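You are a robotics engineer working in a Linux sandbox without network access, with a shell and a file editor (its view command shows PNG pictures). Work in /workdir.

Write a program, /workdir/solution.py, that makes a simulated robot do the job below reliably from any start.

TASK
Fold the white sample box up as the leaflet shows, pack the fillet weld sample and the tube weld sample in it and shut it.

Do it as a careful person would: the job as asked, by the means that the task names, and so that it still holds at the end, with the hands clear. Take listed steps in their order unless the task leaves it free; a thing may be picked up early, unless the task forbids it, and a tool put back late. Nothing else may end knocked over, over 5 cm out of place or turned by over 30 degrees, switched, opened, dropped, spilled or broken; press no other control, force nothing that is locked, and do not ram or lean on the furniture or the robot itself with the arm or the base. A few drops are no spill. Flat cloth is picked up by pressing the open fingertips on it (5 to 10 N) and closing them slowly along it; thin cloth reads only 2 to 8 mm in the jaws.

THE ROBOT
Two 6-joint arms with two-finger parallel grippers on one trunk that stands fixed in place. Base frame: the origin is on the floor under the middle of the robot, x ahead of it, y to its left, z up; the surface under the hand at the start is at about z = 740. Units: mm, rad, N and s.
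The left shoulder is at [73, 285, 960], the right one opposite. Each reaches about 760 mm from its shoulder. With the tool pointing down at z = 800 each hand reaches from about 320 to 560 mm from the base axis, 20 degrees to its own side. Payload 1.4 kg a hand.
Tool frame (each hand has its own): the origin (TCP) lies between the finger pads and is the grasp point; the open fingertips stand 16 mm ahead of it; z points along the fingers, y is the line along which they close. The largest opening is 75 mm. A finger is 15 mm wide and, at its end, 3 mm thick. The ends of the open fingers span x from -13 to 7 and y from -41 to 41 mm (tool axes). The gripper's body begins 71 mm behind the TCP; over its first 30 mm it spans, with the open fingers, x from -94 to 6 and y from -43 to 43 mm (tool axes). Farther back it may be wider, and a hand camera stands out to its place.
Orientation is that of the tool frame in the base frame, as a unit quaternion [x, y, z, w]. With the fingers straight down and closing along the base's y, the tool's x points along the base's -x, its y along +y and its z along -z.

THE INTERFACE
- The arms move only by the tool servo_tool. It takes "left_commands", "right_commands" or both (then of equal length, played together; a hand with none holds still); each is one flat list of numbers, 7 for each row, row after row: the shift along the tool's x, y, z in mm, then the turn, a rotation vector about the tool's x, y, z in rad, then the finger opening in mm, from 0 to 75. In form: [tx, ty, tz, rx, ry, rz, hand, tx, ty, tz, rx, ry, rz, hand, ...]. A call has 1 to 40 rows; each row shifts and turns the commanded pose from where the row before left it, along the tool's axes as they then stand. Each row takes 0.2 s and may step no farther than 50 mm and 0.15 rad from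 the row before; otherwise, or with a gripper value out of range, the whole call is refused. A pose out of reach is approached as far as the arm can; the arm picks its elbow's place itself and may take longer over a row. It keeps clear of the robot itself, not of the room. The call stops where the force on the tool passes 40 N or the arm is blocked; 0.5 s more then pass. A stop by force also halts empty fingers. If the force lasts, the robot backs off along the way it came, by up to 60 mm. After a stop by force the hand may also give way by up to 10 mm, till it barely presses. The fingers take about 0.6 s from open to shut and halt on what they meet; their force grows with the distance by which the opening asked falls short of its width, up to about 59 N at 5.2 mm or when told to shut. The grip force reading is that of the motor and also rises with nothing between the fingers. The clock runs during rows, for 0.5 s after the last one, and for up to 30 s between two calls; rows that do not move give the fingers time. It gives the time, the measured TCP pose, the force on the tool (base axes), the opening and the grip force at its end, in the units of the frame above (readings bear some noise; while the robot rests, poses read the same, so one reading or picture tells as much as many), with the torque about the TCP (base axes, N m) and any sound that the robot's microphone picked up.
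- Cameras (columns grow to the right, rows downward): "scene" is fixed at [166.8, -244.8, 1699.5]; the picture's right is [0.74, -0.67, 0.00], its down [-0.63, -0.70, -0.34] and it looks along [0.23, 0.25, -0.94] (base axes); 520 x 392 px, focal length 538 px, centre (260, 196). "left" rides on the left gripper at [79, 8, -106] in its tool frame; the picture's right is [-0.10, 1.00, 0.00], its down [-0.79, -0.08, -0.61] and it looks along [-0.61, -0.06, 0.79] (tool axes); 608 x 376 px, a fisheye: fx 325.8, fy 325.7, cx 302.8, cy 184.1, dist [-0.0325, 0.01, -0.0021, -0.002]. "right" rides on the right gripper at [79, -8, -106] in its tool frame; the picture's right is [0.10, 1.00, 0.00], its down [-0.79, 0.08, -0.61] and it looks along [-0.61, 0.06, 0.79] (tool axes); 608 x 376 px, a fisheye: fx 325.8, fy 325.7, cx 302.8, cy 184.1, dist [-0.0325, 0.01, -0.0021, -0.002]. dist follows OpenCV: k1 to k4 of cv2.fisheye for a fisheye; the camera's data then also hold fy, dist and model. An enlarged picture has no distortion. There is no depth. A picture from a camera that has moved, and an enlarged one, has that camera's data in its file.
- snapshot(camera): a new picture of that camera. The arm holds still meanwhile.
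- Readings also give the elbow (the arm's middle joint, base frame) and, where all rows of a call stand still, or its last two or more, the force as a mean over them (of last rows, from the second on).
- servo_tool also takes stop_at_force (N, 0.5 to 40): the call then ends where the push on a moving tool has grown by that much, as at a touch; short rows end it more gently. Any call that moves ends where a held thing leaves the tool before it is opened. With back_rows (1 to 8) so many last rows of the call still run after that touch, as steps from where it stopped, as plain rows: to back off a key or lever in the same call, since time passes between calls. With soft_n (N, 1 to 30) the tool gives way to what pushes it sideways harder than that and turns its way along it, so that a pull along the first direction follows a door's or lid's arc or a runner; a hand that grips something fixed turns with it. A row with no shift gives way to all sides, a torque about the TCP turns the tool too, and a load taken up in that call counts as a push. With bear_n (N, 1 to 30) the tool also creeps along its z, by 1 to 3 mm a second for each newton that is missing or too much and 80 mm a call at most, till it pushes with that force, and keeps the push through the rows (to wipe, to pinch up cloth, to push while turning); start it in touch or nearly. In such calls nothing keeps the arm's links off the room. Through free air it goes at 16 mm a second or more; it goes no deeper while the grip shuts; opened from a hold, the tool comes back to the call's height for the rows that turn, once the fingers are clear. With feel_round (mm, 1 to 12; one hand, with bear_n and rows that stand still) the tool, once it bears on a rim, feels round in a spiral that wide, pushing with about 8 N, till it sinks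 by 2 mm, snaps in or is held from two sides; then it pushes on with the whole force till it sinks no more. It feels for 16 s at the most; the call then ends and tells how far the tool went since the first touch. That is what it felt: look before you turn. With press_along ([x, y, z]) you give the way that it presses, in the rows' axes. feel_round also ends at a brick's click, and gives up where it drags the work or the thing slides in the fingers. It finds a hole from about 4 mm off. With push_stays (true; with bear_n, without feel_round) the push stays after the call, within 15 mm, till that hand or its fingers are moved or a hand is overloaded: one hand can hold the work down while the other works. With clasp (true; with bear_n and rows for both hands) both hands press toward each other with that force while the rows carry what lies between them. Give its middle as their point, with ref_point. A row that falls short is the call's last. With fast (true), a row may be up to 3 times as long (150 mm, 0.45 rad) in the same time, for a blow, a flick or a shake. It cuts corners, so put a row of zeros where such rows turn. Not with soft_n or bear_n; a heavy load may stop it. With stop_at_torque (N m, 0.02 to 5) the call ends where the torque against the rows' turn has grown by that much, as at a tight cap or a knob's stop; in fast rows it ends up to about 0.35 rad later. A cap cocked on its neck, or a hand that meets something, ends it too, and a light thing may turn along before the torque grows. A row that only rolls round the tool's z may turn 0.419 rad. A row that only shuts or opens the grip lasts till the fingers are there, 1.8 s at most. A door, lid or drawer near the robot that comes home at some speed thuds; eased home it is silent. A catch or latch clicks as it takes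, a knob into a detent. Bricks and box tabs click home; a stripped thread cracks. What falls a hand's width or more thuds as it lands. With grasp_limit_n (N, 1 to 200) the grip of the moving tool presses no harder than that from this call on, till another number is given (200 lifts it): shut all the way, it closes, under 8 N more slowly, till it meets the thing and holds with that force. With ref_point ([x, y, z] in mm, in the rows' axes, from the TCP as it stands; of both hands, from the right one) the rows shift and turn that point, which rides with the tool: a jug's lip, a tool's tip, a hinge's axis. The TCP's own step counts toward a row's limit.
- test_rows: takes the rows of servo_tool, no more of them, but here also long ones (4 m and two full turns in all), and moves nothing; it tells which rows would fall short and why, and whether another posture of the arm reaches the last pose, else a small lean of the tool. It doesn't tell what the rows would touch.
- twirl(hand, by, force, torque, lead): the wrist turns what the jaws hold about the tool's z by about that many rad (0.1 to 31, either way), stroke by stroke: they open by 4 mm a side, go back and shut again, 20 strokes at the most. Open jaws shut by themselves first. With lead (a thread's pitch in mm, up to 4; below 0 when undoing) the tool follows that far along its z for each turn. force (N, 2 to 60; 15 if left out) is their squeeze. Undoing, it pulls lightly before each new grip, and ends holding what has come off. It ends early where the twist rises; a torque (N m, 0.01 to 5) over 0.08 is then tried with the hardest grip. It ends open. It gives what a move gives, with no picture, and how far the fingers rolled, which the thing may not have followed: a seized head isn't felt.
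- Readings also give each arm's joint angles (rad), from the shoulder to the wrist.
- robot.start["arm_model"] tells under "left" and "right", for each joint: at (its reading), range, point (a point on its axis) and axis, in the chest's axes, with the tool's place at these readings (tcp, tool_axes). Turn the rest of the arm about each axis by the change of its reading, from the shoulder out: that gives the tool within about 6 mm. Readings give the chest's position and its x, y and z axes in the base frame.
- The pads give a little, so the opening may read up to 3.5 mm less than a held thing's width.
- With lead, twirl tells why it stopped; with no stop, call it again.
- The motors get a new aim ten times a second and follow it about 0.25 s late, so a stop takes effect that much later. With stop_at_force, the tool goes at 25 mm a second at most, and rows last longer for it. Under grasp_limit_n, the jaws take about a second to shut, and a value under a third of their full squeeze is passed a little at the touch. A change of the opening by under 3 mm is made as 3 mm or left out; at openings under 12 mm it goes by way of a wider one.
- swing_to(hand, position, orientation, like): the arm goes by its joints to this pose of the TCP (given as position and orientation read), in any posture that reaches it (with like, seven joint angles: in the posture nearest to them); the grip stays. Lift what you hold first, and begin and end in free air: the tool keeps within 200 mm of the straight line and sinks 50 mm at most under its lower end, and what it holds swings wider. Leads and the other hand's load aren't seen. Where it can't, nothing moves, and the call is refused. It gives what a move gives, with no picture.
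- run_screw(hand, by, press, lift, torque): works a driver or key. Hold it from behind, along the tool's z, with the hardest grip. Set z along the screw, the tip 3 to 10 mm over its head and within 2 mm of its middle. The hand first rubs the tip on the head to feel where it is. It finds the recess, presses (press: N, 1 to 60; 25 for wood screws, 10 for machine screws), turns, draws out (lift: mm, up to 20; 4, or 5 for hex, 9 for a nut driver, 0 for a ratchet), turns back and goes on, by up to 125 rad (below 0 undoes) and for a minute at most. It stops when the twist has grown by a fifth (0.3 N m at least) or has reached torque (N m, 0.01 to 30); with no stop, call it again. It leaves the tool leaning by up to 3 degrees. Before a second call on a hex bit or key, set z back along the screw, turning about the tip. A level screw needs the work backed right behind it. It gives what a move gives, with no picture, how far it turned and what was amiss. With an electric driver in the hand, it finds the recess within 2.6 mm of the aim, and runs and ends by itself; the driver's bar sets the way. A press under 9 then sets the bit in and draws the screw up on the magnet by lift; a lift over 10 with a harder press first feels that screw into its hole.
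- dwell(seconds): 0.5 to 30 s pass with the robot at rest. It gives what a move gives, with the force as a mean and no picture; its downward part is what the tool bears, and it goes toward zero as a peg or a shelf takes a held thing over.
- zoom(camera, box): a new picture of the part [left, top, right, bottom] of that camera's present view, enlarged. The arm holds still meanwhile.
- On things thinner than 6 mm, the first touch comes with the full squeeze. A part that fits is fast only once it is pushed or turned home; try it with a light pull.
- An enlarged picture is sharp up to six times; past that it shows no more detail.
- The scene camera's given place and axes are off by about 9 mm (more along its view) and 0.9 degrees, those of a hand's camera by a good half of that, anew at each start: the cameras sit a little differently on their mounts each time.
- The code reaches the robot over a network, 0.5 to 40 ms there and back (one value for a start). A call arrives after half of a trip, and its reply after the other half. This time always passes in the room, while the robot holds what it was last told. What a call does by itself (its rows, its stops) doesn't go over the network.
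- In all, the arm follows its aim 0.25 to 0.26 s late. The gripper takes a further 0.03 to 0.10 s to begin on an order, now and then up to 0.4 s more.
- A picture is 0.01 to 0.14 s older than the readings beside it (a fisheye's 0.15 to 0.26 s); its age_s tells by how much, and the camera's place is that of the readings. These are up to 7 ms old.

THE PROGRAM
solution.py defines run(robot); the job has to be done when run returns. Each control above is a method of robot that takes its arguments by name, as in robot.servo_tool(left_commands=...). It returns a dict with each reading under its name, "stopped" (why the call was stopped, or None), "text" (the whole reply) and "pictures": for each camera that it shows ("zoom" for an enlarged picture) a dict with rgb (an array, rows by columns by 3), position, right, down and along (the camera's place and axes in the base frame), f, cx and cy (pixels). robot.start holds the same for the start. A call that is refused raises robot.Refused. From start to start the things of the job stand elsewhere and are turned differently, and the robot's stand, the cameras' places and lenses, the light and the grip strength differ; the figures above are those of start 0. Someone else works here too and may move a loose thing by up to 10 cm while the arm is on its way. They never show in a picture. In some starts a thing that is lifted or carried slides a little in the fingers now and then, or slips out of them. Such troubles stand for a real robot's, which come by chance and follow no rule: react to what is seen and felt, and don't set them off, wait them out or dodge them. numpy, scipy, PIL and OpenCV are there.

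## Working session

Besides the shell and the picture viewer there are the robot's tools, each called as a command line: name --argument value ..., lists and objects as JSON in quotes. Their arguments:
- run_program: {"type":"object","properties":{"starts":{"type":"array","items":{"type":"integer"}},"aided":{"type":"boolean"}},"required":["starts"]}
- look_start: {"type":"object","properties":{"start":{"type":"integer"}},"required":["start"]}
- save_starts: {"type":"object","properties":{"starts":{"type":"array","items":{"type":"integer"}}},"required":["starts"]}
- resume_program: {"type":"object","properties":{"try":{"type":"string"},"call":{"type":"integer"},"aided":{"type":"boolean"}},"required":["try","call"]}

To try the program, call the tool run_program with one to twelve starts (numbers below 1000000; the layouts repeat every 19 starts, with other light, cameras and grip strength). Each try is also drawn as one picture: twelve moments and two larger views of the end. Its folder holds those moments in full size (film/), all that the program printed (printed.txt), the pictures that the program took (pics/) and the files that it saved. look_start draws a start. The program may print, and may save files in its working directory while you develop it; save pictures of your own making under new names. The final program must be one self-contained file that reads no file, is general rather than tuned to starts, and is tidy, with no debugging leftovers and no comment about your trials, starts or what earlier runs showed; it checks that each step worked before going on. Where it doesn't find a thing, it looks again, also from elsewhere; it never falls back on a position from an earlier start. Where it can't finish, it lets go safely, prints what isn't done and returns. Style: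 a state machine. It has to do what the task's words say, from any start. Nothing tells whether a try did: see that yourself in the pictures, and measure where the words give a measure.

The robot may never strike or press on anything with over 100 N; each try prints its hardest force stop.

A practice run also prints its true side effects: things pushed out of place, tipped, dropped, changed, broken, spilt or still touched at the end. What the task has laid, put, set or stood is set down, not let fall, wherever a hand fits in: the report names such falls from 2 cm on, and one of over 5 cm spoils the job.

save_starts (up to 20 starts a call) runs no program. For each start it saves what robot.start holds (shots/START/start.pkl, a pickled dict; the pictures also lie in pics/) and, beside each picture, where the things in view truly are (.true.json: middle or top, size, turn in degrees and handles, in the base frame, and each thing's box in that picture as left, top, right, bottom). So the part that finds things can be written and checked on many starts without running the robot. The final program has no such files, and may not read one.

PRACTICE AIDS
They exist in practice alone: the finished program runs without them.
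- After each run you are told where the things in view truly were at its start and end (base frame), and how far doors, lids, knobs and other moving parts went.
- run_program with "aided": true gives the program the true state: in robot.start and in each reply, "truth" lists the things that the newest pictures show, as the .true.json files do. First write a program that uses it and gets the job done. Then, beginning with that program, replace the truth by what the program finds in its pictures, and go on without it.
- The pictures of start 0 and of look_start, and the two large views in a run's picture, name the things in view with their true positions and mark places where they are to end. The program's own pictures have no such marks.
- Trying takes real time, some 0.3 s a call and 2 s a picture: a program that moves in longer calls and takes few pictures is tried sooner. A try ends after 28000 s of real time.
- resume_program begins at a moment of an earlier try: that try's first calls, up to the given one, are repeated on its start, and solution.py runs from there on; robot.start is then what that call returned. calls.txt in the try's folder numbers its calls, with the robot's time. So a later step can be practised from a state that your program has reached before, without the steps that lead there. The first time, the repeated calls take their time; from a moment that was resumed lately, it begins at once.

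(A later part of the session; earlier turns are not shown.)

```bash
cd /workdir && cat src/e_world.py src/f_plan.py
```

```text
# The filter's state: the box, its creases, the scene camera's error and, for each arm, its errors.
BOX, ANGLES, SCENE = slice(0, 3), slice(3, 17), slice(17, 23)
ARM = {'left': 23, 'right': 51}
OFFSET, SAG, FOOT, MOUNT, PLAY = 0, 6, 10, 16, 22
ARM_SIGMA = np.array([0.02, 0.02, 0.02, 0.04, 0.03, 0.03] + [0.002, 0.002, 0.015, 0.01] + [4.0] * 3 + [0.012] * 3
                     + [3.5] * 3 + [0.006] * 3 + [0.0035, 0.003, 0.003, 0.009, 0.006, 0.006])
SCENE_SIGMA = np.array([8.0, 8.0, 12.0, 0.012, 0.012, 0.012])
TABLE_MIDDLE = np.array([420.0, 40.0])
TIP_CORNER = np.array([6.0, 38.8, 16.0])
SHOVE = (40.0, 15.0)  # mm, degrees
SOUGHT_TOGETHER = [[(crease,)] for crease in CREASES[:6]] + [[('front',), ('top', 'inner')], [('back',), ('lid',)]] + [[(crease,)] for crease in CREASES[-3:]]
SETTLE = (24, 16, 10, 7, 5, 3, 3)


def skew(v):
    return np.array([[0, -v[2], v[1]], [v[2], 0, -v[0]], [-v[1], v[0], 0]])


def joint_slip(hand, q, x, play):
    """How far the joints truly stand from their readings, and the weight's torque on the four that it bends."""
    e = x[ARM[hand]:ARM[hand] + len(ARM_SIGMA)]
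    T, points, axes = arm_at(hand, q)
    p = np.moveaxis(points, -2, 0)
    masses = (((p[1] + p[2]) / 2, 1.4, 1), ((p[2] + p[3]) / 2, 1.0, 2), (p[4], 0.6, 3), (p[4] + 66 * T[..., :3, 2], 0.8, 5))
    load = np.stack([sum(-9.81e-3 * m * dot(cross(c - p[j], UP), axes[..., j, :]) for c, m, last in masses if last >= j)
                     for j in range(1, 5)], -1)
    slip = e[OFFSET:SAG] + play * e[PLAY:] + 0 * q
    slip[..., 1:5] += e[SAG:FOOT] * load
    return slip, load


def foot_error(hand, x):
    e = x[ARM[hand] + FOOT:ARM[hand] + MOUNT]
    return pose(p=e[:3]) @ turned_about(ROOT * [1, SIDE[hand], 1], e[3:])


def arm_truth(hand, read, x, play=1.0):
    """The true tool pose for a read one, and how a point riding on the tool moves with the arm's errors."""
    q = joints_for(hand, read)[0]
    slip, load = joint_slip(hand, q, x, play)
    points, axes = arm_at(hand, q)[1:]

    def jacobian(at):
        J = np.zeros((6, len(ARM_SIGMA)))
        J[:, OFFSET:SAG] = np.vstack([cross(axes, at - points).T, axes.T])
        J[:, SAG:FOOT] = J[:, 1:5] * load
        J[:, FOOT:MOUNT] = np.eye(6)
        J[:3, FOOT + 3:MOUNT] = -skew(at - points[0])
        J[:, PLAY:] = J[:, OFFSET:SAG] * play
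        return J

    return foot_error(hand, x) @ arm_at(hand, q + slip)[0], jacobian


class Belief:
    """A mean and a covariance, with how well they explained the last pictures."""

    def __init__(self, x, P):
        self.x, self.P = x.copy(), P.copy()
        self.seen, self.matched = np.zeros(len(NAMES)), np.zeros(len(NAMES))
        self.share, self.score, self.moved = 0.0, 0.0, False

    def loosen(self, index, sigma, value=None):
        """Adds doubt to one entry; with a value, starts it afresh."""
        if value is not None:
            self.x[index] = value
            self.P[index, :] = self.P[:, index] = 0
        self.P[index, index] += sigma ** 2

    def nudge(self, mm, degrees):
        """The box may have moved by about this much."""
        for index, sigma in enumerate((mm, mm, math.radians(degrees))):
            self.loosen(index, sigma)


class World:
    """What is known of the box and of the robot's own errors, kept up from pictures."""

    def __init__(self, rig):
        self.rig = rig
        sigma = np.concatenate([[200.0, 200.0, 1.0], np.full(14, 0.3), SCENE_SIGMA, ARM_SIGMA, ARM_SIGMA])
        self.belief = Belief(np.zeros(len(sigma)), np.diag(sigma ** 2))
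        self.belief.x[:2] = TABLE_MIDDLE
        self.mount = {h: pose(aim([-0.6095, -0.0598 * SIDE[h], 0.7906], [-0.787, -0.0767 * SIDE[h], -0.6124]),
                              [79.4, 7.8 * SIDE[h], -106.3]) for h in HANDS}
        self.last_look = {h: rig.at[h].copy() for h in HANDS}
        self.table, self.samples, self.views, self.fixed = Table(), [], {}, set()

    @property
    def box(self):
        return box_pose(self.belief.x)

    @property
    def angles(self):
        return dict(zip(CREASES, self.belief.x[ANGLES]))

    @property
    def loose(self):
        return [thing for thing in self.samples if not self.packed(thing)]

    @property
    def clutter(self):
        return np.vstack([self.table.obstacles] + [thing.points() for thing in self.samples])

    def packed(self, thing):
        return self.angles['top'] > 75 and np.abs(apply(inv(self.box), thing.T[:3, 3])[:2]).max() < 70

    def doubt(self, crease):
        return math.sqrt(self.belief.P.diagonal()[3 + CREASES.index(crease)])

    def expect(self, crease, value, sigma):
        self.belief.loosen(3 + CREASES.index(crease), sigma, value)

    def nudged(self, mm, degrees):
        self.belief.nudge(mm, degrees)

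    def free_for(self, places):
        """Whether the box can slide to these places without leaving the table or meeting anything."""
        home, frames = self.belief.x[BOX], panel_poses(self.angles)
        outline = np.vstack([apply(frames[NAMES[k]], [*p, 0.0]) for k, p in zip(EDGE_PANEL[::4], EDGE_PLACE[::4])])
        way = home + np.linspace(0, 1, 5)[:, None, None] * (places - home)
        turned = (outline[:, 0] + 1j * outline[:, 1]) * np.exp(1j * way[..., 2:])
        points = way[..., None, :2] + np.stack([turned.real, turned.imag], -1)
        gap, depth = self.table.room(points, np.vstack([np.zeros((0, 3))] + [thing.points() for thing in self.loose]))
        gap, depth = gap.min(-1), depth[..., EDGE_PANEL[::4] == 0].min(-1)
        return (gap.min(0) >= np.minimum(gap[0], 25)) & (depth.min(0) >= np.minimum(depth[0], 20))

    def kept_play(self, hand, read):
        step = inv(self.last_look[hand]) @ read
        return 0.8 * math.exp(-np.linalg.norm(step[:3, 3]) / 150 - np.linalg.norm(rotvec(step[:3, :3])) / 0.6)

    def tool(self, hand, read=None):
        read = self.rig.at[hand] if read is None else read
        return arm_truth(hand, read, self.belief.x, self.kept_play(hand, read))[0]

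    def joints(self, hand, T, play=0.0):
        """The joint readings at which the tool truly stands at T, and the arm's stretch left."""
        true, stretch = joints_for(hand, inv(foot_error(hand, self.belief.x)) @ T)
        q = true - joint_slip(hand, true, self.belief.x, play)[0]
        return true - joint_slip(hand, q, self.belief.x, play)[0], stretch

    def reading_for(self, hand, T):
        """The pose that the readings show when the tool truly stands at T."""
        rough = arm_at(hand, self.joints(hand, T)[0])[0]
        return arm_at(hand, self.joints(hand, T, self.kept_play(hand, rough))[0])[0]

    def camera(self, view, x):
        """The true place of a view's camera, and its twist by the state."""
        J = np.zeros((6, len(x)))
        if view.read is None:
            J[:, SCENE] = np.eye(6)
            e, T = x[SCENE], view.cam.T
            return pose(rot(e[3:]) @ T[:3, :3], T[:3, 3] + e[:3]), J
        first = ARM[view.name]
        tool, jacobian = arm_truth(view.name, view.read, x)
        C = tool @ self.true_mount(view.name, x)
        J[:, first:first + len(ARM_SIGMA)] = jacobian(C[:3, 3])
        J[:3, first + MOUNT:first + MOUNT + 3] = J[3:, first + MOUNT + 3:first + PLAY] = tool[:3, :3]
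        return C, J

    def true_mount(self, hand, x):
        e, M = x[ARM[hand] + MOUNT:ARM[hand] + PLAY], self.mount[hand]
        return pose(rot(e[3:]) @ M[:3, :3], M[:3, 3] + e[:3])

    def view(self, name, picture):
        """Prepares a picture: notes the hand's pose and blanks out what the robot hides."""
        cam, b = Camera(picture), self.belief
        view = View(name, cam, None if name == 'scene' else cam.T @ inv(self.mount[name]))
        if view.read is not None:
            kept = self.kept_play(name, view.read)
            part = slice(ARM[name] + PLAY, ARM[name] + len(ARM_SIGMA))
            b.x[part] *= kept
            b.P[part, :] *= kept
            b.P[:, part] *= kept
            b.P[part, part] += (1 - kept ** 2) * np.diag(ARM_SIGMA[PLAY:] ** 2)
            self.last_look[name] = view.read
        self.blank_out(view)
        self.views[name] = view
        return view

    def blank_out(self, view):
        x = self.belief.x
        back = inv(self.camera(view, x)[0])
        hulls = [apply(back, p) for p in trunk_hulls()]
        for h in HANDS:
            if h == view.name:
                hulls += [apply(inv(self.true_mount(h, x)), p) for p in gripper_hulls(self.rig.width[h])]
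            else:
                hulls += [apply(back, p) for p in arm_hulls(h, self.tool(h), self.rig.width[h])]
        view.usable = np.pad(~hull_mask(view.cam, hulls, 4)[3:-3, 3:-3], 3).astype(np.float32)

    def edges(self, view, x):
        """The edges in a view for a state, and how they shift with it."""
        C, twist = self.camera(view, x)
        edges = Edges(view, C, x[:17])
        J = edges.by_camera() @ twist
        J[:, :17] += edges.by_box()
        return edges, J

    def fit(self, views, prior, start=None, reaches=SETTLE, without=()):
        """The belief after laying the model's edges on those in the views; panels that some creases move may be left out."""
        x = (prior.x if start is None else start).copy()
        root = np.linalg.cholesky(prior.P + 1e-12 * np.eye(len(x)))
        counted = ~MOVED[[CREASES.index(name) for name in without]].any(0)
        for reach in reaches:
            rows = []
            for view in views:
                edges, J = self.edges(view, x)
                shift, strength = edges.nearest(reach)
                rows.append((J @ root, shift, strength * edges.weight * counted[edges.panel]))
            J, shift, weight = (np.concatenate(part) for part in zip(*rows))
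            pull, step = np.linalg.solve(root, prior.x - x), np.zeros(len(x))
            for width in (0.6 * reach, 0.4 * reach, 0.25 * reach):
                w = weight / (1 + ((shift - J @ step) / max(width, 1.5)) ** 2) ** 2 / (2.0 + 0.3 * reach * reach)
                information = np.eye(len(x)) + (J.T * w) @ J
                step = np.linalg.solve(information, pull + J.T @ (w * shift))
            x += root @ step
        result = Belief(x, root @ np.linalg.solve(information, root.T))
        result.P = (result.P + result.P.T) / 2
        for view in views:
            edges = Edges(view, self.camera(view, x)[0], x[:17])
            result.seen += np.bincount(edges.panel, edges.weight, len(NAMES)) * counted
            result.matched += np.bincount(edges.panel, edges.hits(1.5), len(NAMES)) * counted
        result.share = result.matched.sum() / max(result.seen.sum(), 1.0)
        result.score = result.matched.sum() - 0.4 * result.seen.sum() - 0.5 * np.sum(np.linalg.solve(root, x - prior.x) ** 2)
        return result

    def locate(self, view, without):
        """Fits the box where it should be; if that fails, seeks it farther off, as far as it may have gone."""
        prior = self.belief
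        best = self.fit([view], prior, without=without)
        spread = math.sqrt(prior.P[0, 0])
        if (best.share < 0.7 and best.seen.sum() > 25) or spread > 15:
            moved = Belief(prior.x, prior.P)
            moved.nudge(*SHOVE)
            faces = [apply(T, np.pad(outline, ((0, 0), (0, 1)))) for outline, T in zip(OUTLINES, panel_poses(self.angles).values())]
            turns = prior.x[2] + np.radians(np.arange(-180, 180, 5) if prior.P[2, 2] > 0.3 else np.arange(-32, 33, 4))
            card = np.clip((view.pale - 0.2) / 0.08, -1, 1) * ((view.light > -0.9) | view.wood)
            for _, *place in best_places(view, self.camera(view, prior.x)[0], card, faces, prior.x[:2], 110 + 2 * spread, turns, 5.0, 25)[:4]:
                for belief, penalty in ((prior, 0), (moved, 10)):
                    other = self.fit([view], belief, np.concatenate([place, prior.x[3:]]), without=without)
                    other.score, other.moved = other.score - penalty, belief is moved
                    best = max(best, other, key=lambda b: b.score)
        return best

    def scan(self, view, x, axes, without):
        """The angles, one for each axis of creases, at which the box best fits a view; None if none stand out."""
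        C, state = self.camera(view, x)[0], x[:17].copy()
        tied = [[3 + CREASES.index(name) for name in axis] for axis in axes]
        counted = ~MOVED[[CREASES.index(name) for name in without]].any(0)
        spans = [(-60, 130) if 'ear' in axis[0] else (0, 95 if axis[0] in ('top', 'back', 'lid') else 110) for axis in axes]
        grid = np.array(list(itertools.product(*(np.arange(*span, 2.2 * len(axes)) for span in spans))))
        doubts = np.maximum([self.doubt(axis[0]) for axis in axes], 6)
        scores = -np.minimum((((grid - [x[k[0]] for k in tied]) / doubts) ** 2).sum(1) / 2, 5)
        for n, angles in enumerate(grid):
            for k, angle in zip(tied, angles):
                state[k] = angle
            edges = Edges(view, C, state)
            scores[n] += (edges.hits(1 + 1.5 * len(axes)) - 0.35 * edges.weight) @ counted[edges.panel]
        best = grid[scores.argmax()]
        return best if scores.max() > scores[np.abs(grid - best).max(1) > 14].max() + 3.5 else None

    def look(self, name):
        """Takes a picture and learns from it of the box and its creases; True if it showed the box."""
        view = self.view(name, self.rig.snap(name))
        unknown = [crease for crease in CREASES if self.doubt(crease) > 8]
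        seen = self.locate(view, unknown)
        if seen.share < 0.35 and seen.seen.sum() > 25:
            return False
        misfits = {crease for k, crease in enumerate(CREASES, 1) if seen.seen[k] > 12 and seen.matched[k] < 0.3 * seen.seen[k]} - self.fixed
        prior = Belief(self.belief.x, self.belief.P)
        for group in SOUGHT_TOGETHER:
            axes = [axis for axis in group if axis[0] in unknown or misfits & set(sum(group, ()))]
            rest = [crease for crease in unknown if crease not in sum(axes, ())]
            if axes and not any(moved_by(crease, axes[0][0]) for crease in rest):
                angles = self.scan(view, seen.x, axes, rest)
                for axis, angle in zip(axes, () if angles is None else angles):
                    for k in (3 + CREASES.index(crease) for crease in axis):
                        prior.loosen(k, 4.0, angle)
                        seen.x[k], unknown = angle, rest
        if seen.moved:
            prior.nudge(*SHOVE)
        seen = self.fit([view], prior, seen.x, SETTLE[2:], unknown)
        fits = seen.share > 0.45 and seen.matched.sum() > (20 if prior.P[0, 0] < 15 ** 2 else 60)
        if fits:
            self.belief = seen
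        return fits

    def spot(self, name, survey=False):
        """Brings the list of samples up to date from a camera's last picture; a survey also maps the table."""
        view = self.views[name]
        C = self.camera(view, self.belief.x)[0]
        card = Edges(view, C, self.belief.x[:17]).card
        steel = steel_evidence(view, card)
        found = spot_samples(view, C, card, steel)
        for old in self.samples:
            uv = view.cam.pixels(apply(inv(C), old.points()))
            gone = sample(view.usable * view.wood, uv).min() > 0.99
            if not gone and all(old.distance(new) > 40 for new in found):
                found.append(old)
        self.samples = found[:2]
        if survey:
            self.table.carve(view, C, card, self.samples)

    def see_fingertips(self, hand, picture):
        """Finds how the hand's camera sits from where the open fingertips show; True if both did."""
        cam, b = Camera(picture), self.belief
        corners = np.array([TIP_CORNER * [1, s, 1] + [0, s * (self.rig.width[hand] - 75) / 2, 0] for s in (1, -1)])

        def shown(x):
            return cam.pixels(apply(inv(self.true_mount(hand, x)), corners))

        found = [fingertip(cam.rgb, uv) for uv in shown(b.x)]
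        if any(tip is None for tip in found):
            return False
        J = np.zeros((4, len(b.x)))
        for k in range(ARM[hand] + MOUNT, ARM[hand] + PLAY):
            step = 1e-3 * np.eye(len(b.x))[k]
            J[:, k] = (shown(b.x + step) - shown(b.x)).ravel() / 1e-3
        miss = (np.array(found) - shown(b.x)).ravel()
        S = J @ b.P @ J.T + 0.6 ** 2 * np.eye(4)
        if miss @ np.linalg.solve(S, miss) > 25:
            return False
        gain = b.P @ J.T @ np.linalg.inv(S)
        b.x += gain @ miss
        b.P -= gain @ S @ gain.T
        return True


def fingertip(rgb, near, reach=30):
    """The point of the dark finger that rises into the window round near, or None."""
    left, top = int(near[0]) - reach, int(near[1]) - reach
    zoom = 4
    grey = cv2.resize(rgb[top:top + 2 * reach + 20, left:left + 2 * reach, 0].astype(np.float32), None,
                      fx=zoom, fy=zoom, interpolation=cv2.INTER_CUBIC)
    dark, light = np.percentile(grey[-20 * zoom:], 15), np.median(grey[:reach * zoom])
    if light < 1.6 * dark + 15:
        return None
    count, labels, stats, _ = cv2.connectedComponentsWithStats((grey < (dark + light) / 2).astype(np.uint8))
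    rising = [k for k in range(1, count) if stats[k, 1] + stats[k, 3] == len(grey) and stats[k, 1] > 2 * zoom]
    if not rising:
        return None
    k = max(rising, key=lambda k: stats[k, 4])
    row = stats[k, 1]
    widths = [np.sum(labels[min(row + d * zoom, len(grey) - 1)] == k) / zoom for d in (2, 12)]
    if not (3 < widths[0] < 12 and 9 < widths[1] < 24):
        return None
    column = np.flatnonzero(labels[row + zoom] == k).mean()
    return np.array([left + (column + 0.5) / zoom - 0.5, top + row / zoom - 0.5])


# Balls (x, y, z, radius) round one finger and round the gripper in the tool frame, and round the wrist at its knuckle.
FINGER_BALLS = np.array([(7, -9, 4, 5), (-4, 9, -3, 10), (0, 20, -58, 8), (-36, 16, -46, 9), (-58, 28, -78, 7)], float)
GRIPPER_BALLS = np.array([(x, s * y, z, r) for x, y, z, r in ((-15, 43, -94, 11), (-51, 33, -101, 8), (-98, 30, -74, 11))
                          for s in (1, -1)] + [(-44, 0, -152, 30), (-54, 11, -159, 35), (88, 3, -129, 13), (40, 0, -116, 11)], float)
WRIST_BALLS = np.array([(73, 0, 0, 36), (53, 0, -43, 30), (8, 0, -64, 50)], float)
FOREARM_STOPS = np.array([0.2, 0.4, 0.6, 0.8, 1.0])
RADII = np.concatenate([FINGER_BALLS[:, 3], FINGER_BALLS[:, 3], GRIPPER_BALLS[:, 3], WRIST_BALLS[:, 3], [26, 26, 26, 30, 40]])
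PAST_FINGERS = slice(2 * len(FINGER_BALLS), None)
LENS = np.array([82.0, 0.0, -116.0])
AMPLE, TRUNK_MARGIN = 25.0, 12.0


def arm_balls(hand, q, opening):
    T, points, axes = arm_at(hand, q)
    shift = np.asarray(opening)[..., None, None] * [0, 0.5, 0] + np.zeros(q.shape[:-1] + (1, 3))
    local = np.concatenate([(FINGER_BALLS[:, :3] + shift) * [1, s, 1] for s in (1, -1)]
                           + [GRIPPER_BALLS[:, :3] * [1, SIDE[hand], 1] + 0 * shift], -2)
    elbow, wrist, knuckle = (points[..., k, None, :] for k in (2, 3, 4))
    ahead = -SIDE[hand] * axes[..., 4, None, :]
    return np.concatenate([local @ np.swapaxes(T[..., :3, :3], -1, -2) + T[..., None, :3, 3],
                           knuckle - WRIST_BALLS[:, :1] * ahead + WRIST_BALLS[:, 2:3] * (knuckle - wrist) / WRIST,
                           wrist + FOREARM_STOPS[:, None] * (elbow - wrist)], -2)


def outside(excess):
    """The distance from a box, given how far a point lies beyond each pair of its faces."""
    return np.linalg.norm(np.maximum(excess, 0), axis=-1) + np.minimum(excess.max(-1), 0)


def trunk_gap(balls):
    platform = outside(np.maximum(PLATFORM[0] - balls, balls - PLATFORM[1]))
    post = outside(np.stack([np.hypot(balls[..., 0] - ROOT[0], np.abs(balls[..., 1]) - ROOT[1]) - 57,
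                             np.maximum(balls[..., 2] - 1023, 880 - balls[..., 2])], -1))
    return (np.minimum(platform, post) - RADII).min(-1)


def arms_gap(one, other):
    """The least gap between one arm along its whole way and each pose of the other."""
    a = one.reshape(-1, 3)
    square = dot(a, a) + dot(other, other)[..., None] - 2 * other @ a.T
    gaps = np.sqrt(np.maximum(square, 0)) - np.tile(RADII, len(a) // len(RADII))
    return (gaps.min(-1) - RADII).min(-1) + 6


def gripper_gap(points, opening):
    """How far points in the tool frame are from the fingers, the gripper's body and its camera."""
    x, y, z = np.moveaxis(points, -1, 0)
    across = np.abs(y) - opening / 2
    back, thick = np.interp(z, (-62, -8, 16), (-75, -24, -13)), np.interp(z, (-62, -8, 16), (33, 9, 3.5))
    finger = np.maximum.reduce([x - 7, 0.8 * (back - x), -across, 0.93 * (across - thick), z - 16, -62 - z])
    body = np.maximum.reduce([x - 7, -94 - x, np.abs(y) - np.maximum(45, opening / 2 + 36), z + 62, -200 - z])
    return np.minimum.reduce([finger, body, np.linalg.norm(points - LENS, axis=-1) - 24])


def panel_points(outline, spacing=9.0):
    low, high = outline.min(0), outline.max(0)
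    grid = np.stack(np.meshgrid(*(np.linspace(a, b, 2 + int((b - a) / spacing)) for a, b in zip(low, high))), -1).reshape(-1, 2)
    flat = np.vstack([grid[depth_inside(half_planes(outline), grid) > -0.1], outline])
    return np.column_stack([flat, np.zeros(len(flat))])


PANEL_POINTS = dict(zip(NAMES, map(panel_points, OUTLINES)))


def card_points(angles, but=()):
    """Points on the panels that stand up from the table, in the box frame."""
    points = np.vstack([apply(T, PANEL_POINTS[name]) for name, T in panel_poses(angles).items() if name not in but])
    return points[points[:, 2] > 6]


def arm_room(world, hand, T):
    """A quick measure of the room that an arm has at poses, by its reach, its joints' ends and the trunk."""
    q, stretch = world.joints(hand, T)
    room = np.minimum.reduce([4 * stretch, np.degrees(q[:, 2] - FOREARM_BEND) - 5, spare_turn(q)])
    near = (room > 0) & (T[:, 0, 3] < 360)
    room[near] = np.minimum(room[near], trunk_gap(arm_balls(hand, q[near], 30.0)) - TRUNK_MARGIN)
    return room


class Poses:
    """Poses of one hand in the base frame, with how much room the arm has at each."""

    def __init__(self, world, hand, T, opening, push, point=TIP):
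        self.hand, self.T, self.opening = hand, T, opening + np.zeros(len(T))
        self.q, stretch = world.joints(hand, T)
        asked = loaded(hand, self.q, push + np.zeros((len(T), 3)), point)
        self.read, self.asked = arm_balls(hand, self.q, self.opening), arm_balls(hand, asked, self.opening)
        self.true = arm_balls(hand, joints_for(hand, T)[0], self.opening)
        bend = np.minimum(self.q[:, 2], asked[:, 2]) - FOREARM_BEND
        offset = np.linalg.norm(self.asked[:, 0] - self.read[:, 0], axis=1)
        self.room = np.minimum.reduce([4 * stretch, np.degrees(bend) - 5, spare_turn(self.q), spare_turn(asked) + 4,
                                       (MOST_OFFSET + 35 - offset) / 2, np.where(T[:, 2, :3] @ TIP + T[:, 2, 3] > TABLE - 3, np.inf, 0),
                                       np.minimum(trunk_gap(self.read), trunk_gap(self.asked)) - TRUNK_MARGIN,
                                       (self.true[:, :, 2] - RADII - TABLE)[:, PAST_FINGERS].min(1)])

    def pick(self, index):
        part = copy.copy(self)
        for name, value in vars(self).items():
            setattr(part, name, value if name == 'hand' else value[index])
        return part

    def gap_to(self, points, ease=0.0):
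        """The room left to these points of the base frame; ease is added for light things that are meant to be near."""
        if not len(points):
            return np.full(len(self.T), AMPLE)
        local = (points - self.T[:, None, :3, 3]) @ self.T[:, :3, :3]
        arm, radii = self.true[:, -10:], RADII[-10:]
        square = dot(points, points) + dot(arm, arm)[..., None] - 2 * arm @ points.T
        gap = np.minimum(gripper_gap(local, self.opening[:, None]).min(1), (np.sqrt(np.abs(square.min(-1))) - radii).min(1))
        return gap + ease

    def gap_from(self, other):
        """The room between each of these poses and all of the other hand's."""
        return np.minimum(arms_gap(other.asked, self.asked) - 10, arms_gap(other.true, self.true) - 14)


def tightness(room):
    """What little room costs; none at all rules a pose out."""
    return np.where(room > 0, np.maximum(AMPLE - room, 0) ** 2 / AMPLE, np.inf)
```

```bash
cd /workdir && cat src/g_crew.py
```

```text
OTHER = {'left': 'right', 'right': 'left'}
STANDBY = {h: pose(aim(-UP, [0, 1, 0]), [290, 330 * SIDE[h], 950]) for h in HANDS}
HOLD_FORCE, DRAG_FORCE, TABLE_GRIP = 23.0, 8.0, 0.42
GUIDE_GAIN = np.array([0.12, 0.12, 0.35])  # N / mm
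EASY, DRAG_COST = 20.0, 5.0
BETWEEN_ARMS = np.array([380.0, 0.0])
PLACES = np.array([(x, y, math.radians(yaw)) for x in range(300, 501, 25) for y in range(-175, 246, 35) for yaw in range(-45, 46, 15)])
DRAG_SPOTS = [(0, 0, 0), (30, 40, 0.5), (-30, 40, 0.5), (30, -40, 0.5), (-30, -40, 0.5)]
ROLL = ['front', 'top', 'inner', 'front ear+', 'front ear-']
FINGER_END = np.array([(x, y, z) for z, back, thick in ((16, -13, 3.2), (-8, -24, 9), (-24, -39, 16)) for x in (back, 7) for y in (0, thick)], float)


def finger_at(place, R, opening=0.0, finger=0):
    """The tool pose that puts the end of one finger's pad (finger 1 or -1, or 0 for between them) at a place."""
    return pose(R, place - R @ (TIP + [0, finger * opening / 2, -0.5]))


def against(place, normal, R, opening, finger, gap=0.0):
    """The tool pose at which a finger (0: both, shut), its end as high as a place, stands a gap off a steep plane there."""
    T = finger_at(place, R, opening, finger)
    hull = np.vstack([(FINGER_END + [0, opening / 2, 0]) * [1, s, 1] for s in ((finger,) if finger else (1, -1))])
    away = normal * [1, 1, 0] / (1 - normal[2] ** 2)
    return pose(p=away * (gap - dot(apply(T, hull) - place, normal).min())) @ T


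def holding_turns():
    """Orientations for a shut hand that presses down, and what each costs."""
    turns, costs = [], []
    for lean in (0, 18, 32, 45):
        for toward in np.arange(0, 360, 30) if lean else (0,):
            for roll in np.radians(np.arange(0, 360, 30)):
                turns.append(about(level(math.radians(toward)), lean) @ aim(-UP, level(roll)))
                costs.append((lean / 22) ** 2)
    return np.array(turns), np.array(costs)


HOLD_TURNS, HOLD_COSTS = holding_turns()


def hovering(T, height, along=0.4):
    """A pose drawn back till it is this much higher: straight up (along = 0), along its fingers (1) or in between."""
    back = (1 - along) * UP - along * T[..., :3, 2]
    T = T.copy()
    T[..., :3, 3] += back * height / back[..., 2:]
    return T


def raised(hand, T, height):
    """A pose lifted to a height over the table, and drawn toward the arm's root as far as its reach demands."""
    T = pose(p=(0, 0, max(0, TABLE + height - T[2, 3]))) @ T
    home = unit((ROOT * [1, SIDE[hand], 1] - T[:3, 3]) * [1, 1, 0])
    for _ in range(4):
        T = pose(p=home * max(0, 20 - joints_for(hand, T)[1])) @ T
    return T


def remoteness(places, place):
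    """How far the box's ends move between places, roughly."""
    return np.linalg.norm((places - place) * [1, 1, 170], axis=-1)


def detours(hand, start, goal):
    """Poses to pass through between two others, the plainest first."""
    yield []
    pairs = [[raised(hand, T, height) for T in (start, goal)] for height in (130, 190, 260)]
    yield from pairs
    yield from ([a, STANDBY[hand], b] for a, b in pairs)
    ends = joints_for(hand, np.array([start, goal, STANDBY[hand]]))[0]
    dice = np.random.default_rng(0)
    for k in range(60):
        q = dice.dirichlet([1, 1, 0.7]) @ ends + dice.normal(0, [0.2, 0.15, 0.15, 0.25, 0.25, 0.5])
        middle = raised(hand, arm_at(hand, np.clip(q, JOINT_LOW + 0.3, JOINT_HIGH - 0.3))[0], 110)
        yield [pairs[0][0]] * (k % 2) + [middle] + [pairs[0][1]] * (k // 2 % 2)


def joint_path(hand, stops):
    """Tool poses, a row apart, on the way by the joints from stop to stop."""
    q = []
    for a, b in zip(stops, stops[1:]):
        T = arm_at(hand, np.linspace(a, b, 9))[0]
        shift = np.linalg.norm(np.diff(T[:, :3, 3], axis=0), axis=1).max()
        turn = np.linalg.norm(rotvec(np.swapaxes(T[:-1, :3, :3], 1, 2) @ T[1:, :3, :3]), axis=1).max()
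        q += list(np.linspace(a, b, 1 + math.ceil(8 * max(shift / 36, turn / 0.12, 1e-3)))[1:])
    return arm_at(hand, np.array(q))[0]


class Stroke:
    """One way of doing a move: a hand, a cost, and its phases, lists of stops in the box frame from above the work to clear of it."""

    def __init__(self, hand, cost, *phases):
        self.hand, self.cost, self.phases = hand, cost, phases
        self.ways = [way for phase in phases for way in phase]


class Holds:
    """Tool poses in the box frame at which a hand could hold the box, with their costs.

    The hand comes with its fingers this far open, shuts them and pushes; the panels that it touches are no obstacles."""

    def __init__(self, T, cost, push, opening=0.0, touched=()):
        self.T, self.cost, self.push, self.opening, self.touched = np.array(T), np.array(cost), push, opening, list(touched)


def pressing(spots, push=-HOLD_FORCE * UP, height=CARD + 1, turns=slice(None)):
    """Shut fingertips on the card at one of these spots (x, y, cost)."""
    T = [pose(R, (x, y, height) - R @ TIP) for x, y, _ in spots for R in HOLD_TURNS[turns]]
    return Holds(T, [spot[2] + cost for spot in spots for cost in HOLD_COSTS[turns]], push, 0.0, ROLL * (height > 20))


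def pinching(angles, walls, alongs, force):
    """The fingers on both faces of one of these standing walls, at one of these places along it."""
    frames, T, costs = panel_poses(angles), [], []
    for wall, finger, along, (slant, cost) in itertools.product(walls, (1, -1), alongs, both_ways((14, 0.5), (28, 1.5), (42, 3.5))):
        point, axis = (np.array([*v, 0.0]) for v in PANELS[wall][1:3])
        out = cross(UP, axis)
        place = point + 38 * out + along * np.abs(axis) + 3.3 * (wall == 'front') * UP
        T.append(frames[wall] @ finger_at(place, about(UP, slant) @ aim(-out, finger * UP)))
        costs.append(cost + abs(along - alongs[0]) / 60)
    return Holds(T, costs, -force * UP, 32.0, list(walls) + ROLL * ('front' in walls))


class Job:
    """Strokes that would each do a move, the ways to hold the box meanwhile, the panels touched and the angles passed."""

    def __init__(self, strokes, holds, worked, sweep=()):
        self.strokes, self.holds, self.worked, self.sweep, self.margin = strokes, holds, worked, sweep, 0.0
        work = np.mean([stroke.ways[len(stroke.ways) // 2].T[:2, 3] for stroke in strokes], 0)
        self.place = np.array([*(BETWEEN_ARMS - (work + holds.T[:, :2, 3].mean(0)) / 2), 0.0])


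class Hold:
    """A hand that holds the box down; T is its true pose in the box frame, anchor its readings there."""

    def __init__(self, hand, T, push, opening):
        self.hand, self.T, self.push, self.opening, self.anchor = hand, T, push, opening, None

    def over(self, height):
        return hovering(self.T, height, 1.0 if self.opening else 0.0)


class Crew:
    """Both hands at work on the box: one holds it down while the other makes strokes."""

    def __init__(self, world):
        self.world, self.rig = world, world.rig
        self.hold = None

    def poses(self, hand, ways):
        B = self.world.box
        return Poses(self.world, hand, B @ np.array([w.T for w in ways]), np.array([w.opening for w in ways], float),
                     np.array([w.push for w in ways]) @ B[:3, :3].T, np.array([w.point for w in ways]))

    def readings(self, hand, ways):
        B = self.world.box
        return [Way(self.world.reading_for(hand, B @ w.T), w.opening, B[:3, :3] @ w.push, w.pace, w.point) for w in ways]

    def card(self, but=(), **changes):
        return apply(self.world.box, card_points({**self.world.angles, **changes}, but))

    def free_holds(self, hand, holds, card):
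        """The holds that are free of everything but the other hand: box poses, Poses, costs."""
        T, cost = holds.T, holds.cost + 6
        if self.hold and self.hold.hand == hand and np.array_equal(self.hold.push, holds.push):
            cost = cost - 6 * (np.abs(T - self.hold.T).max((1, 2)) < 1e-6)
        poses = Poses(self.world, hand, self.world.box @ T, holds.opening / 2, self.world.box[:3, :3] @ holds.push)
        keep = np.argsort(cost + tightness(poses.room))[:min(700, np.sum(poses.room > 0))]
        poses = poses.pick(keep)
        poses.room = np.minimum.reduce([poses.room, poses.gap_to(card, 4), poses.gap_to(self.world.clutter)])
        free = poses.room > 0
        return T[keep][free], poses.pick(free), cost[keep][free]

    def choose(self, job):
        """The cost of the roomiest stroke for a job, the stroke, and a hold to go with it."""
        card = self.card(job.worked)
        ranked = []
        for stroke in job.strokes:
            poses = self.poses(stroke.hand, stroke.ways)
            room = poses.room.min() - job.margin
            if room > 0:
                room = min(room, poses.gap_to(card, 8).min(), poses.gap_to(self.world.clutter).min())
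            if room > 0:
                ranked.append((stroke.cost + tightness(room), stroke, poses))
        best, holds = (np.inf, None, None), {}
        for own, stroke, poses in sorted(ranked, key=lambda entry: entry[0])[:14]:
            if own >= best[0]:
                break
            hand = OTHER[stroke.hand]
            if hand not in holds:
                swept = np.vstack([self.card(job.holds.touched, **angles) for angles in [{}, *job.sweep]])
                swept = swept[np.unique(swept.round(), axis=0, return_index=True)[1]]
                holds[hand] = self.free_holds(hand, job.holds, swept)
            T, held, cost = holds[hand]
            if len(T):
                total = own + cost + tightness(np.minimum(held.room, held.gap_from(poses) - job.margin))
                if total.min() < best[0]:
                    best = (total.min(), stroke, Hold(hand, T[total.argmin()], job.holds.push, job.holds.opening))
        return best

    def better_place(self, job, to_beat):
        """The place (x, y, turn) for the box that makes most room for a job, or None if none beats a cost."""
        world, home = self.world, self.world.belief.x[BOX].copy()
        places = PLACES if self.standing_walls() else PLACES[PLACES[:, 2] == 0] + [0, 0, home[2]]
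        places = places[world.free_for(places)]
        boxes, own = np.array([box_pose(place) for place in places]).reshape(-1, 1, 4, 4), np.full(len(places), np.inf)
        for stroke in job.strokes:
            T = boxes @ np.array([w.T for w in stroke.ways[::3]])
            own = np.minimum(own, stroke.cost + tightness(arm_room(world, stroke.hand, T.reshape(-1, 4, 4)).reshape(T.shape[:2]).min(1)))
        effort = DRAG_COST + remoteness(places, home) / 40
        hope = own + effort + remoteness(places, job.place) / 15
        best, tried = (to_beat, None), np.array([home])
        for k in np.argsort(hope):
            if len(tried) > 16:
                break
            if own[k] + effort[k] + 6 < best[0] and remoteness(tried, places[k]).min() > 40:
                tried = np.vstack([tried, places[k]])
                world.belief.x[BOX] = places[k]
                best = min(best, (self.choose(job)[0] + effort[k], places[k]), key=lambda entry: entry[0])
        world.belief.x[BOX] = home
        return best[1]

    def standing_walls(self):
        return [name for name in ('side+', 'side-', 'front') if self.world.angles[name] > 70]

    def shunt(self, place):
        """Slides and turns the box over the table by a standing wall."""
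        world, home, best = self.world, self.world.belief.x[BOX].copy(), (np.inf, None)
        self.release()
        boxes = np.array([box_pose(x) for x in np.linspace(home, place, 2 + int(remoteness(place, home) / 25))])
        for hand, wall in itertools.product(HANDS, self.standing_walls()):
            holds = pinching(world.angles, [wall], (0, 30, -30), 1.0)
            card = self.card(holds.touched)
            for T, cost in zip(holds.T, holds.cost):
                hold = Hold(hand, T, holds.push, holds.opening)
                poses = Poses(world, hand, np.concatenate([boxes @ T, boxes[[0, -1]] @ hold.over(50)]), hold.opening, NO_PUSH)
                room = poses.room.min()
                if room > 0:
                    room = min(room, poses.pick([0]).gap_to(card, 8)[0], poses.gap_to(world.clutter).min())
                best = min(best, (cost + tightness(room), hold), key=lambda entry: entry[0])
        hold = best[1]
        if hold is None:
            if remoteness(place, home) < 50:
                raise Trouble('no hand can move the box')
            return self.shunt((home + place) / 2)
        self.take_hold(hold)
        hand = hold.hand
        held = inv(world.tool(hand)) @ world.box
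        self.rig.move(hand, *[Way(world.reading_for(hand, B @ inv(held)), 0.0, -UP, 14) for B in boxes[1:]], rest=2)
        B = world.tool(hand) @ held
        world.belief.x[BOX] = B[0, 3], B[1, 3], math.atan2(B[1, 0], B[0, 0])
        world.nudged(4.0, 2.0)
        hold.anchor = self.rig.at[hand].copy()
        self.let_go()
        world.look(hand)

    def drag(self, place):
        """Slides the flat blank over the table under one hand's fingertips."""
        world, best = self.world, (np.inf, None)
        shift = (place - world.belief.x[BOX]) * [1, 1, 0]
        self.release()
        for hand in HANDS:
            T, poses, cost = self.free_holds(hand, pressing(DRAG_SPOTS, -DRAG_FORCE * UP), self.card())
            for part in (0.5, 1.0):
                later = Poses(world, hand, pose(p=part * shift) @ poses.T, 0.0, -DRAG_FORCE * UP + TABLE_GRIP * DRAG_FORCE * unit(shift))
                poses.room = np.minimum.reduce([poses.room, later.room, later.gap_to(world.clutter)])
            total = cost + tightness(poses.room)
            if len(T) and total.min() < best[0]:
                best = (total.min(), Hold(hand, T[total.argmin()], -DRAG_FORCE * UP, 0.0))
        hold = best[1]
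        if hold is None:
            if np.linalg.norm(shift) < 50:
                raise Trouble('no hand can slide the box')
            return self.drag(place - shift / 2)
        self.take_hold(hold)
        hand, start = hold.hand, world.tool(hold.hand)[:3, 3]
        way = world.reading_for(hand, pose(p=shift) @ world.tool(hand))
        pull = DRAG_FORCE * (TABLE_GRIP * unit(shift) - UP)
        self.rig.move(hand, Way(hold.anchor, 0.0, pull), Way(way, 0.0, pull, 12), rest=2)
        lack = np.clip(self.rig.miss(hand) @ unit(shift), 0, 30)
        self.rig.move(hand, Way(way, 0.0, pull + 0.12 * lack * unit(shift)), rest=3)
        hold.anchor = self.rig.at[hand].copy()
        world.belief.x[:2] += (world.tool(hand)[:3, 3] - start)[:2]
        world.nudged(4.0, 2.0)
        self.let_go()
        world.look(hand)

    def release(self):
        if self.hold:
            self.withdraw(OTHER[self.hold.hand])
            self.let_go()

    def standing(self, hand):
        return Poses(self.world, hand, self.world.tool(hand, self.rig.goal[hand])[None], self.rig.opening[hand], self.rig.push[hand])

    def route(self, hand, goal, opening):
        """The roomiest of a few ways through free air to a true pose: how much room it lacks, and its rows."""
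        start, other = self.world.tool(hand, self.rig.goal[hand]), self.standing(OTHER[hand])
        card, tight = self.card(), []
        for via in detours(hand, start, goal):
            stops, stretch = joints_for(hand, np.array([start] + via + [goal]))
            if stretch[1:].min() < 0:
                continue
            poses = Poses(self.world, hand, joint_path(hand, stops), max(opening, self.rig.opening[hand]), NO_PUSH)
            room = np.minimum.reduce([poses.room, poses.gap_to(card), poses.gap_to(self.world.clutter), poses.gap_from(other) + 6,
                                      poses.true[:, :, 2].min(1) - TABLE])
            lack = (np.minimum(min(room[0], room[-1]) - 1, 18) - room).max()
            rows = [Way(T, opening) for T in arm_at(hand, poses.q)[0]]
            if lack > 0 and room.min() > 0:
                tight.append((lack, rows))
            elif room.min() > 0 and self.rig.could_play({hand: rows}):
                return 0.0, rows
        tight.sort(key=lambda entry: entry[0])
        return next((entry for entry in tight[:8] if self.rig.could_play({hand: entry[1]})), (np.inf, None))

    def travel(self, hand, goal, opening):
        lack, rows = self.route(hand, goal, opening)
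        if lack > 0 and not self.hold and goal is not STANDBY[hand]:
            self.withdraw(OTHER[hand])
            lack, rows = self.route(hand, goal, opening)
        if rows is None:
            raise Trouble(f'no free way for the {hand} hand')
        stop = self.rig.play({hand: rows}, rest=2)
        if stop:
            raise Trouble(f'the {hand} hand was stopped on its way: {stop}')

    def withdraw(self, hand):
        if np.linalg.norm(self.world.tool(hand)[:3, 3] - STANDBY[hand][:3, 3]) > 25:
            self.travel(hand, STANDBY[hand], self.rig.opening[hand])

    def take_hold(self, hold):
        hand, world, rig = hold.hand, self.world, self.rig
        self.withdraw(OTHER[hand])
        self.travel(hand, world.box @ hold.over(50 if hold.opening else 70), hold.opening)
        world.look(hand)
        if hold.opening:
            self.perform(hand, [Way(hold.T, hold.opening, pace=12), Way(hold.T, 0.0, pace=6)], rest=3)
        else:
            self.perform(hand, [Way(hold.over(8), 0.0, pace=20), Way(hold.T, 0.0, -3 * UP, 4)])
        hold.anchor, self.hold = rig.at[hand].copy(), hold
        rig.move(hand, Way(hold.anchor, 0.0, world.box[:3, :3] @ hold.push))
        world.nudged(2.0, 0.8)

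    def let_go(self):
        if self.hold:
            hold, self.hold = self.hold, None
            self.rig.move(hold.hand, Way(hold.anchor, 0.0), Way(hold.anchor, hold.opening, pace=6), *self.readings(
                hold.hand, [Way(hold.over(8), pace=4), Way(hold.over(50 if hold.opening else 70), pace=20)]))
            self.world.nudged(2.0, 0.8)

    def arrange(self, job):
        """Chooses a stroke, and has the box placed and held for it."""
        cost, stroke, hold = self.choose(job)
        for _ in range(4):
            place = self.better_place(job, cost) if cost > EASY else None
            if place is None:
                break
            self.shunt(place) if self.standing_walls() else self.drag(place)
            cost, stroke, hold = self.choose(job)
        if stroke is None:
            raise Trouble(f'no room to work on the {job.worked[0]}')
        if not (self.hold and hold.hand == self.hold.hand and np.array_equal(hold.T, self.hold.T)):
            self.release()
            self.take_hold(hold)
        return stroke

    def prepare(self, job):
        """Brings a hand to the first stop of a stroke that the robot itself finds clear."""
        for _ in range(4):
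            stroke = self.arrange(job)
            self.travel(stroke.hand, self.world.box @ stroke.ways[0].T, stroke.ways[0].opening)
            self.world.look(stroke.hand)
            if self.rig.could_play(self.with_hold(stroke.hand, self.rig.track(stroke.hand, self.readings(stroke.hand, stroke.ways)))):
                return stroke
            job.margin += 7
        raise Trouble(f'the arms have no room at the {job.worked[0]}')

    def with_hold(self, hand, rows):
        """A hand's rows together with those in which the holding hand leans against its push."""
        if not self.hold or self.hold.hand == hand:
            return {hand: rows}
        push = self.world.box[:3, :3] @ self.hold.push
        return {hand: rows, self.hold.hand: [Way(self.hold.anchor, 0.0, push - 0.7 * row.push * [1, 1, 0]) for row in rows]}

    def perform(self, hand, ways, **options):
        """Plays stops given in the box frame."""
        rows = self.rig.track(hand, self.readings(hand, ways))
        for _ in range(3):
            stop = self.rig.play(self.with_hold(hand, rows), **options)
            if not stop:
                return
            if 'left the tool' not in stop and stop != 'out of reach':
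                break
            at, width = self.rig.at[hand][:3, 3], self.rig.width[hand]
            rows = rows[np.argmin([np.linalg.norm(row.T[:3, 3] - at) + abs(row.opening - width) / 2 for row in rows]):]
        raise Trouble(f'the {hand} hand was stopped at its work: {stop}')

    def together(self, ways):
        """Brings both hands to their stops at the same time."""
        stop = self.rig.play({hand: self.rig.track(hand, self.readings(hand, [way])) for hand, way in ways.items()})
        if stop:
            raise Trouble(f'the hands were stopped at their work: {stop}')

    def lack(self, hand, way):
        """How far the fingertips are from a stop, in the box frame."""
        return apply(way.T, TIP) - apply(inv(self.world.box) @ self.world.tool(hand), TIP)

    def creep(self, hand, way, within=2.5):
        """Slides the fingertips over the table to a stop by force alone: a command far ahead of them would dig them in."""
        heading = unit(way.push * [1, 1, 0])
        for extra in np.arange(0, 3, 0.6):
            short = max(0.0, self.lack(hand, way) @ heading - 1.5)
            self.perform(hand, [Way(pose(p=-short * heading) @ way.T, way.opening, way.push + extra * (heading + 0.3 * UP), way.pace)])
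            if self.lack(hand, way) @ heading < within:
                return True
        return False

    def guide(self, hand, ways, within=6.0, most=5.0):
        """Plays stops one by one, pushing harder toward each till the fingertips are there; returns what the last one lacks."""
        extra = lack = np.zeros(3)
        for way in ways:
            for _ in range(3):
                self.perform(hand, [Way(way.T, way.opening, way.push + extra, way.pace, way.point)])
                lack = self.lack(hand, way)
                extra = np.clip(extra + lack * GUIDE_GAIN, -most, most)
                if np.linalg.norm(lack) < within:
                    break
        return lack
```

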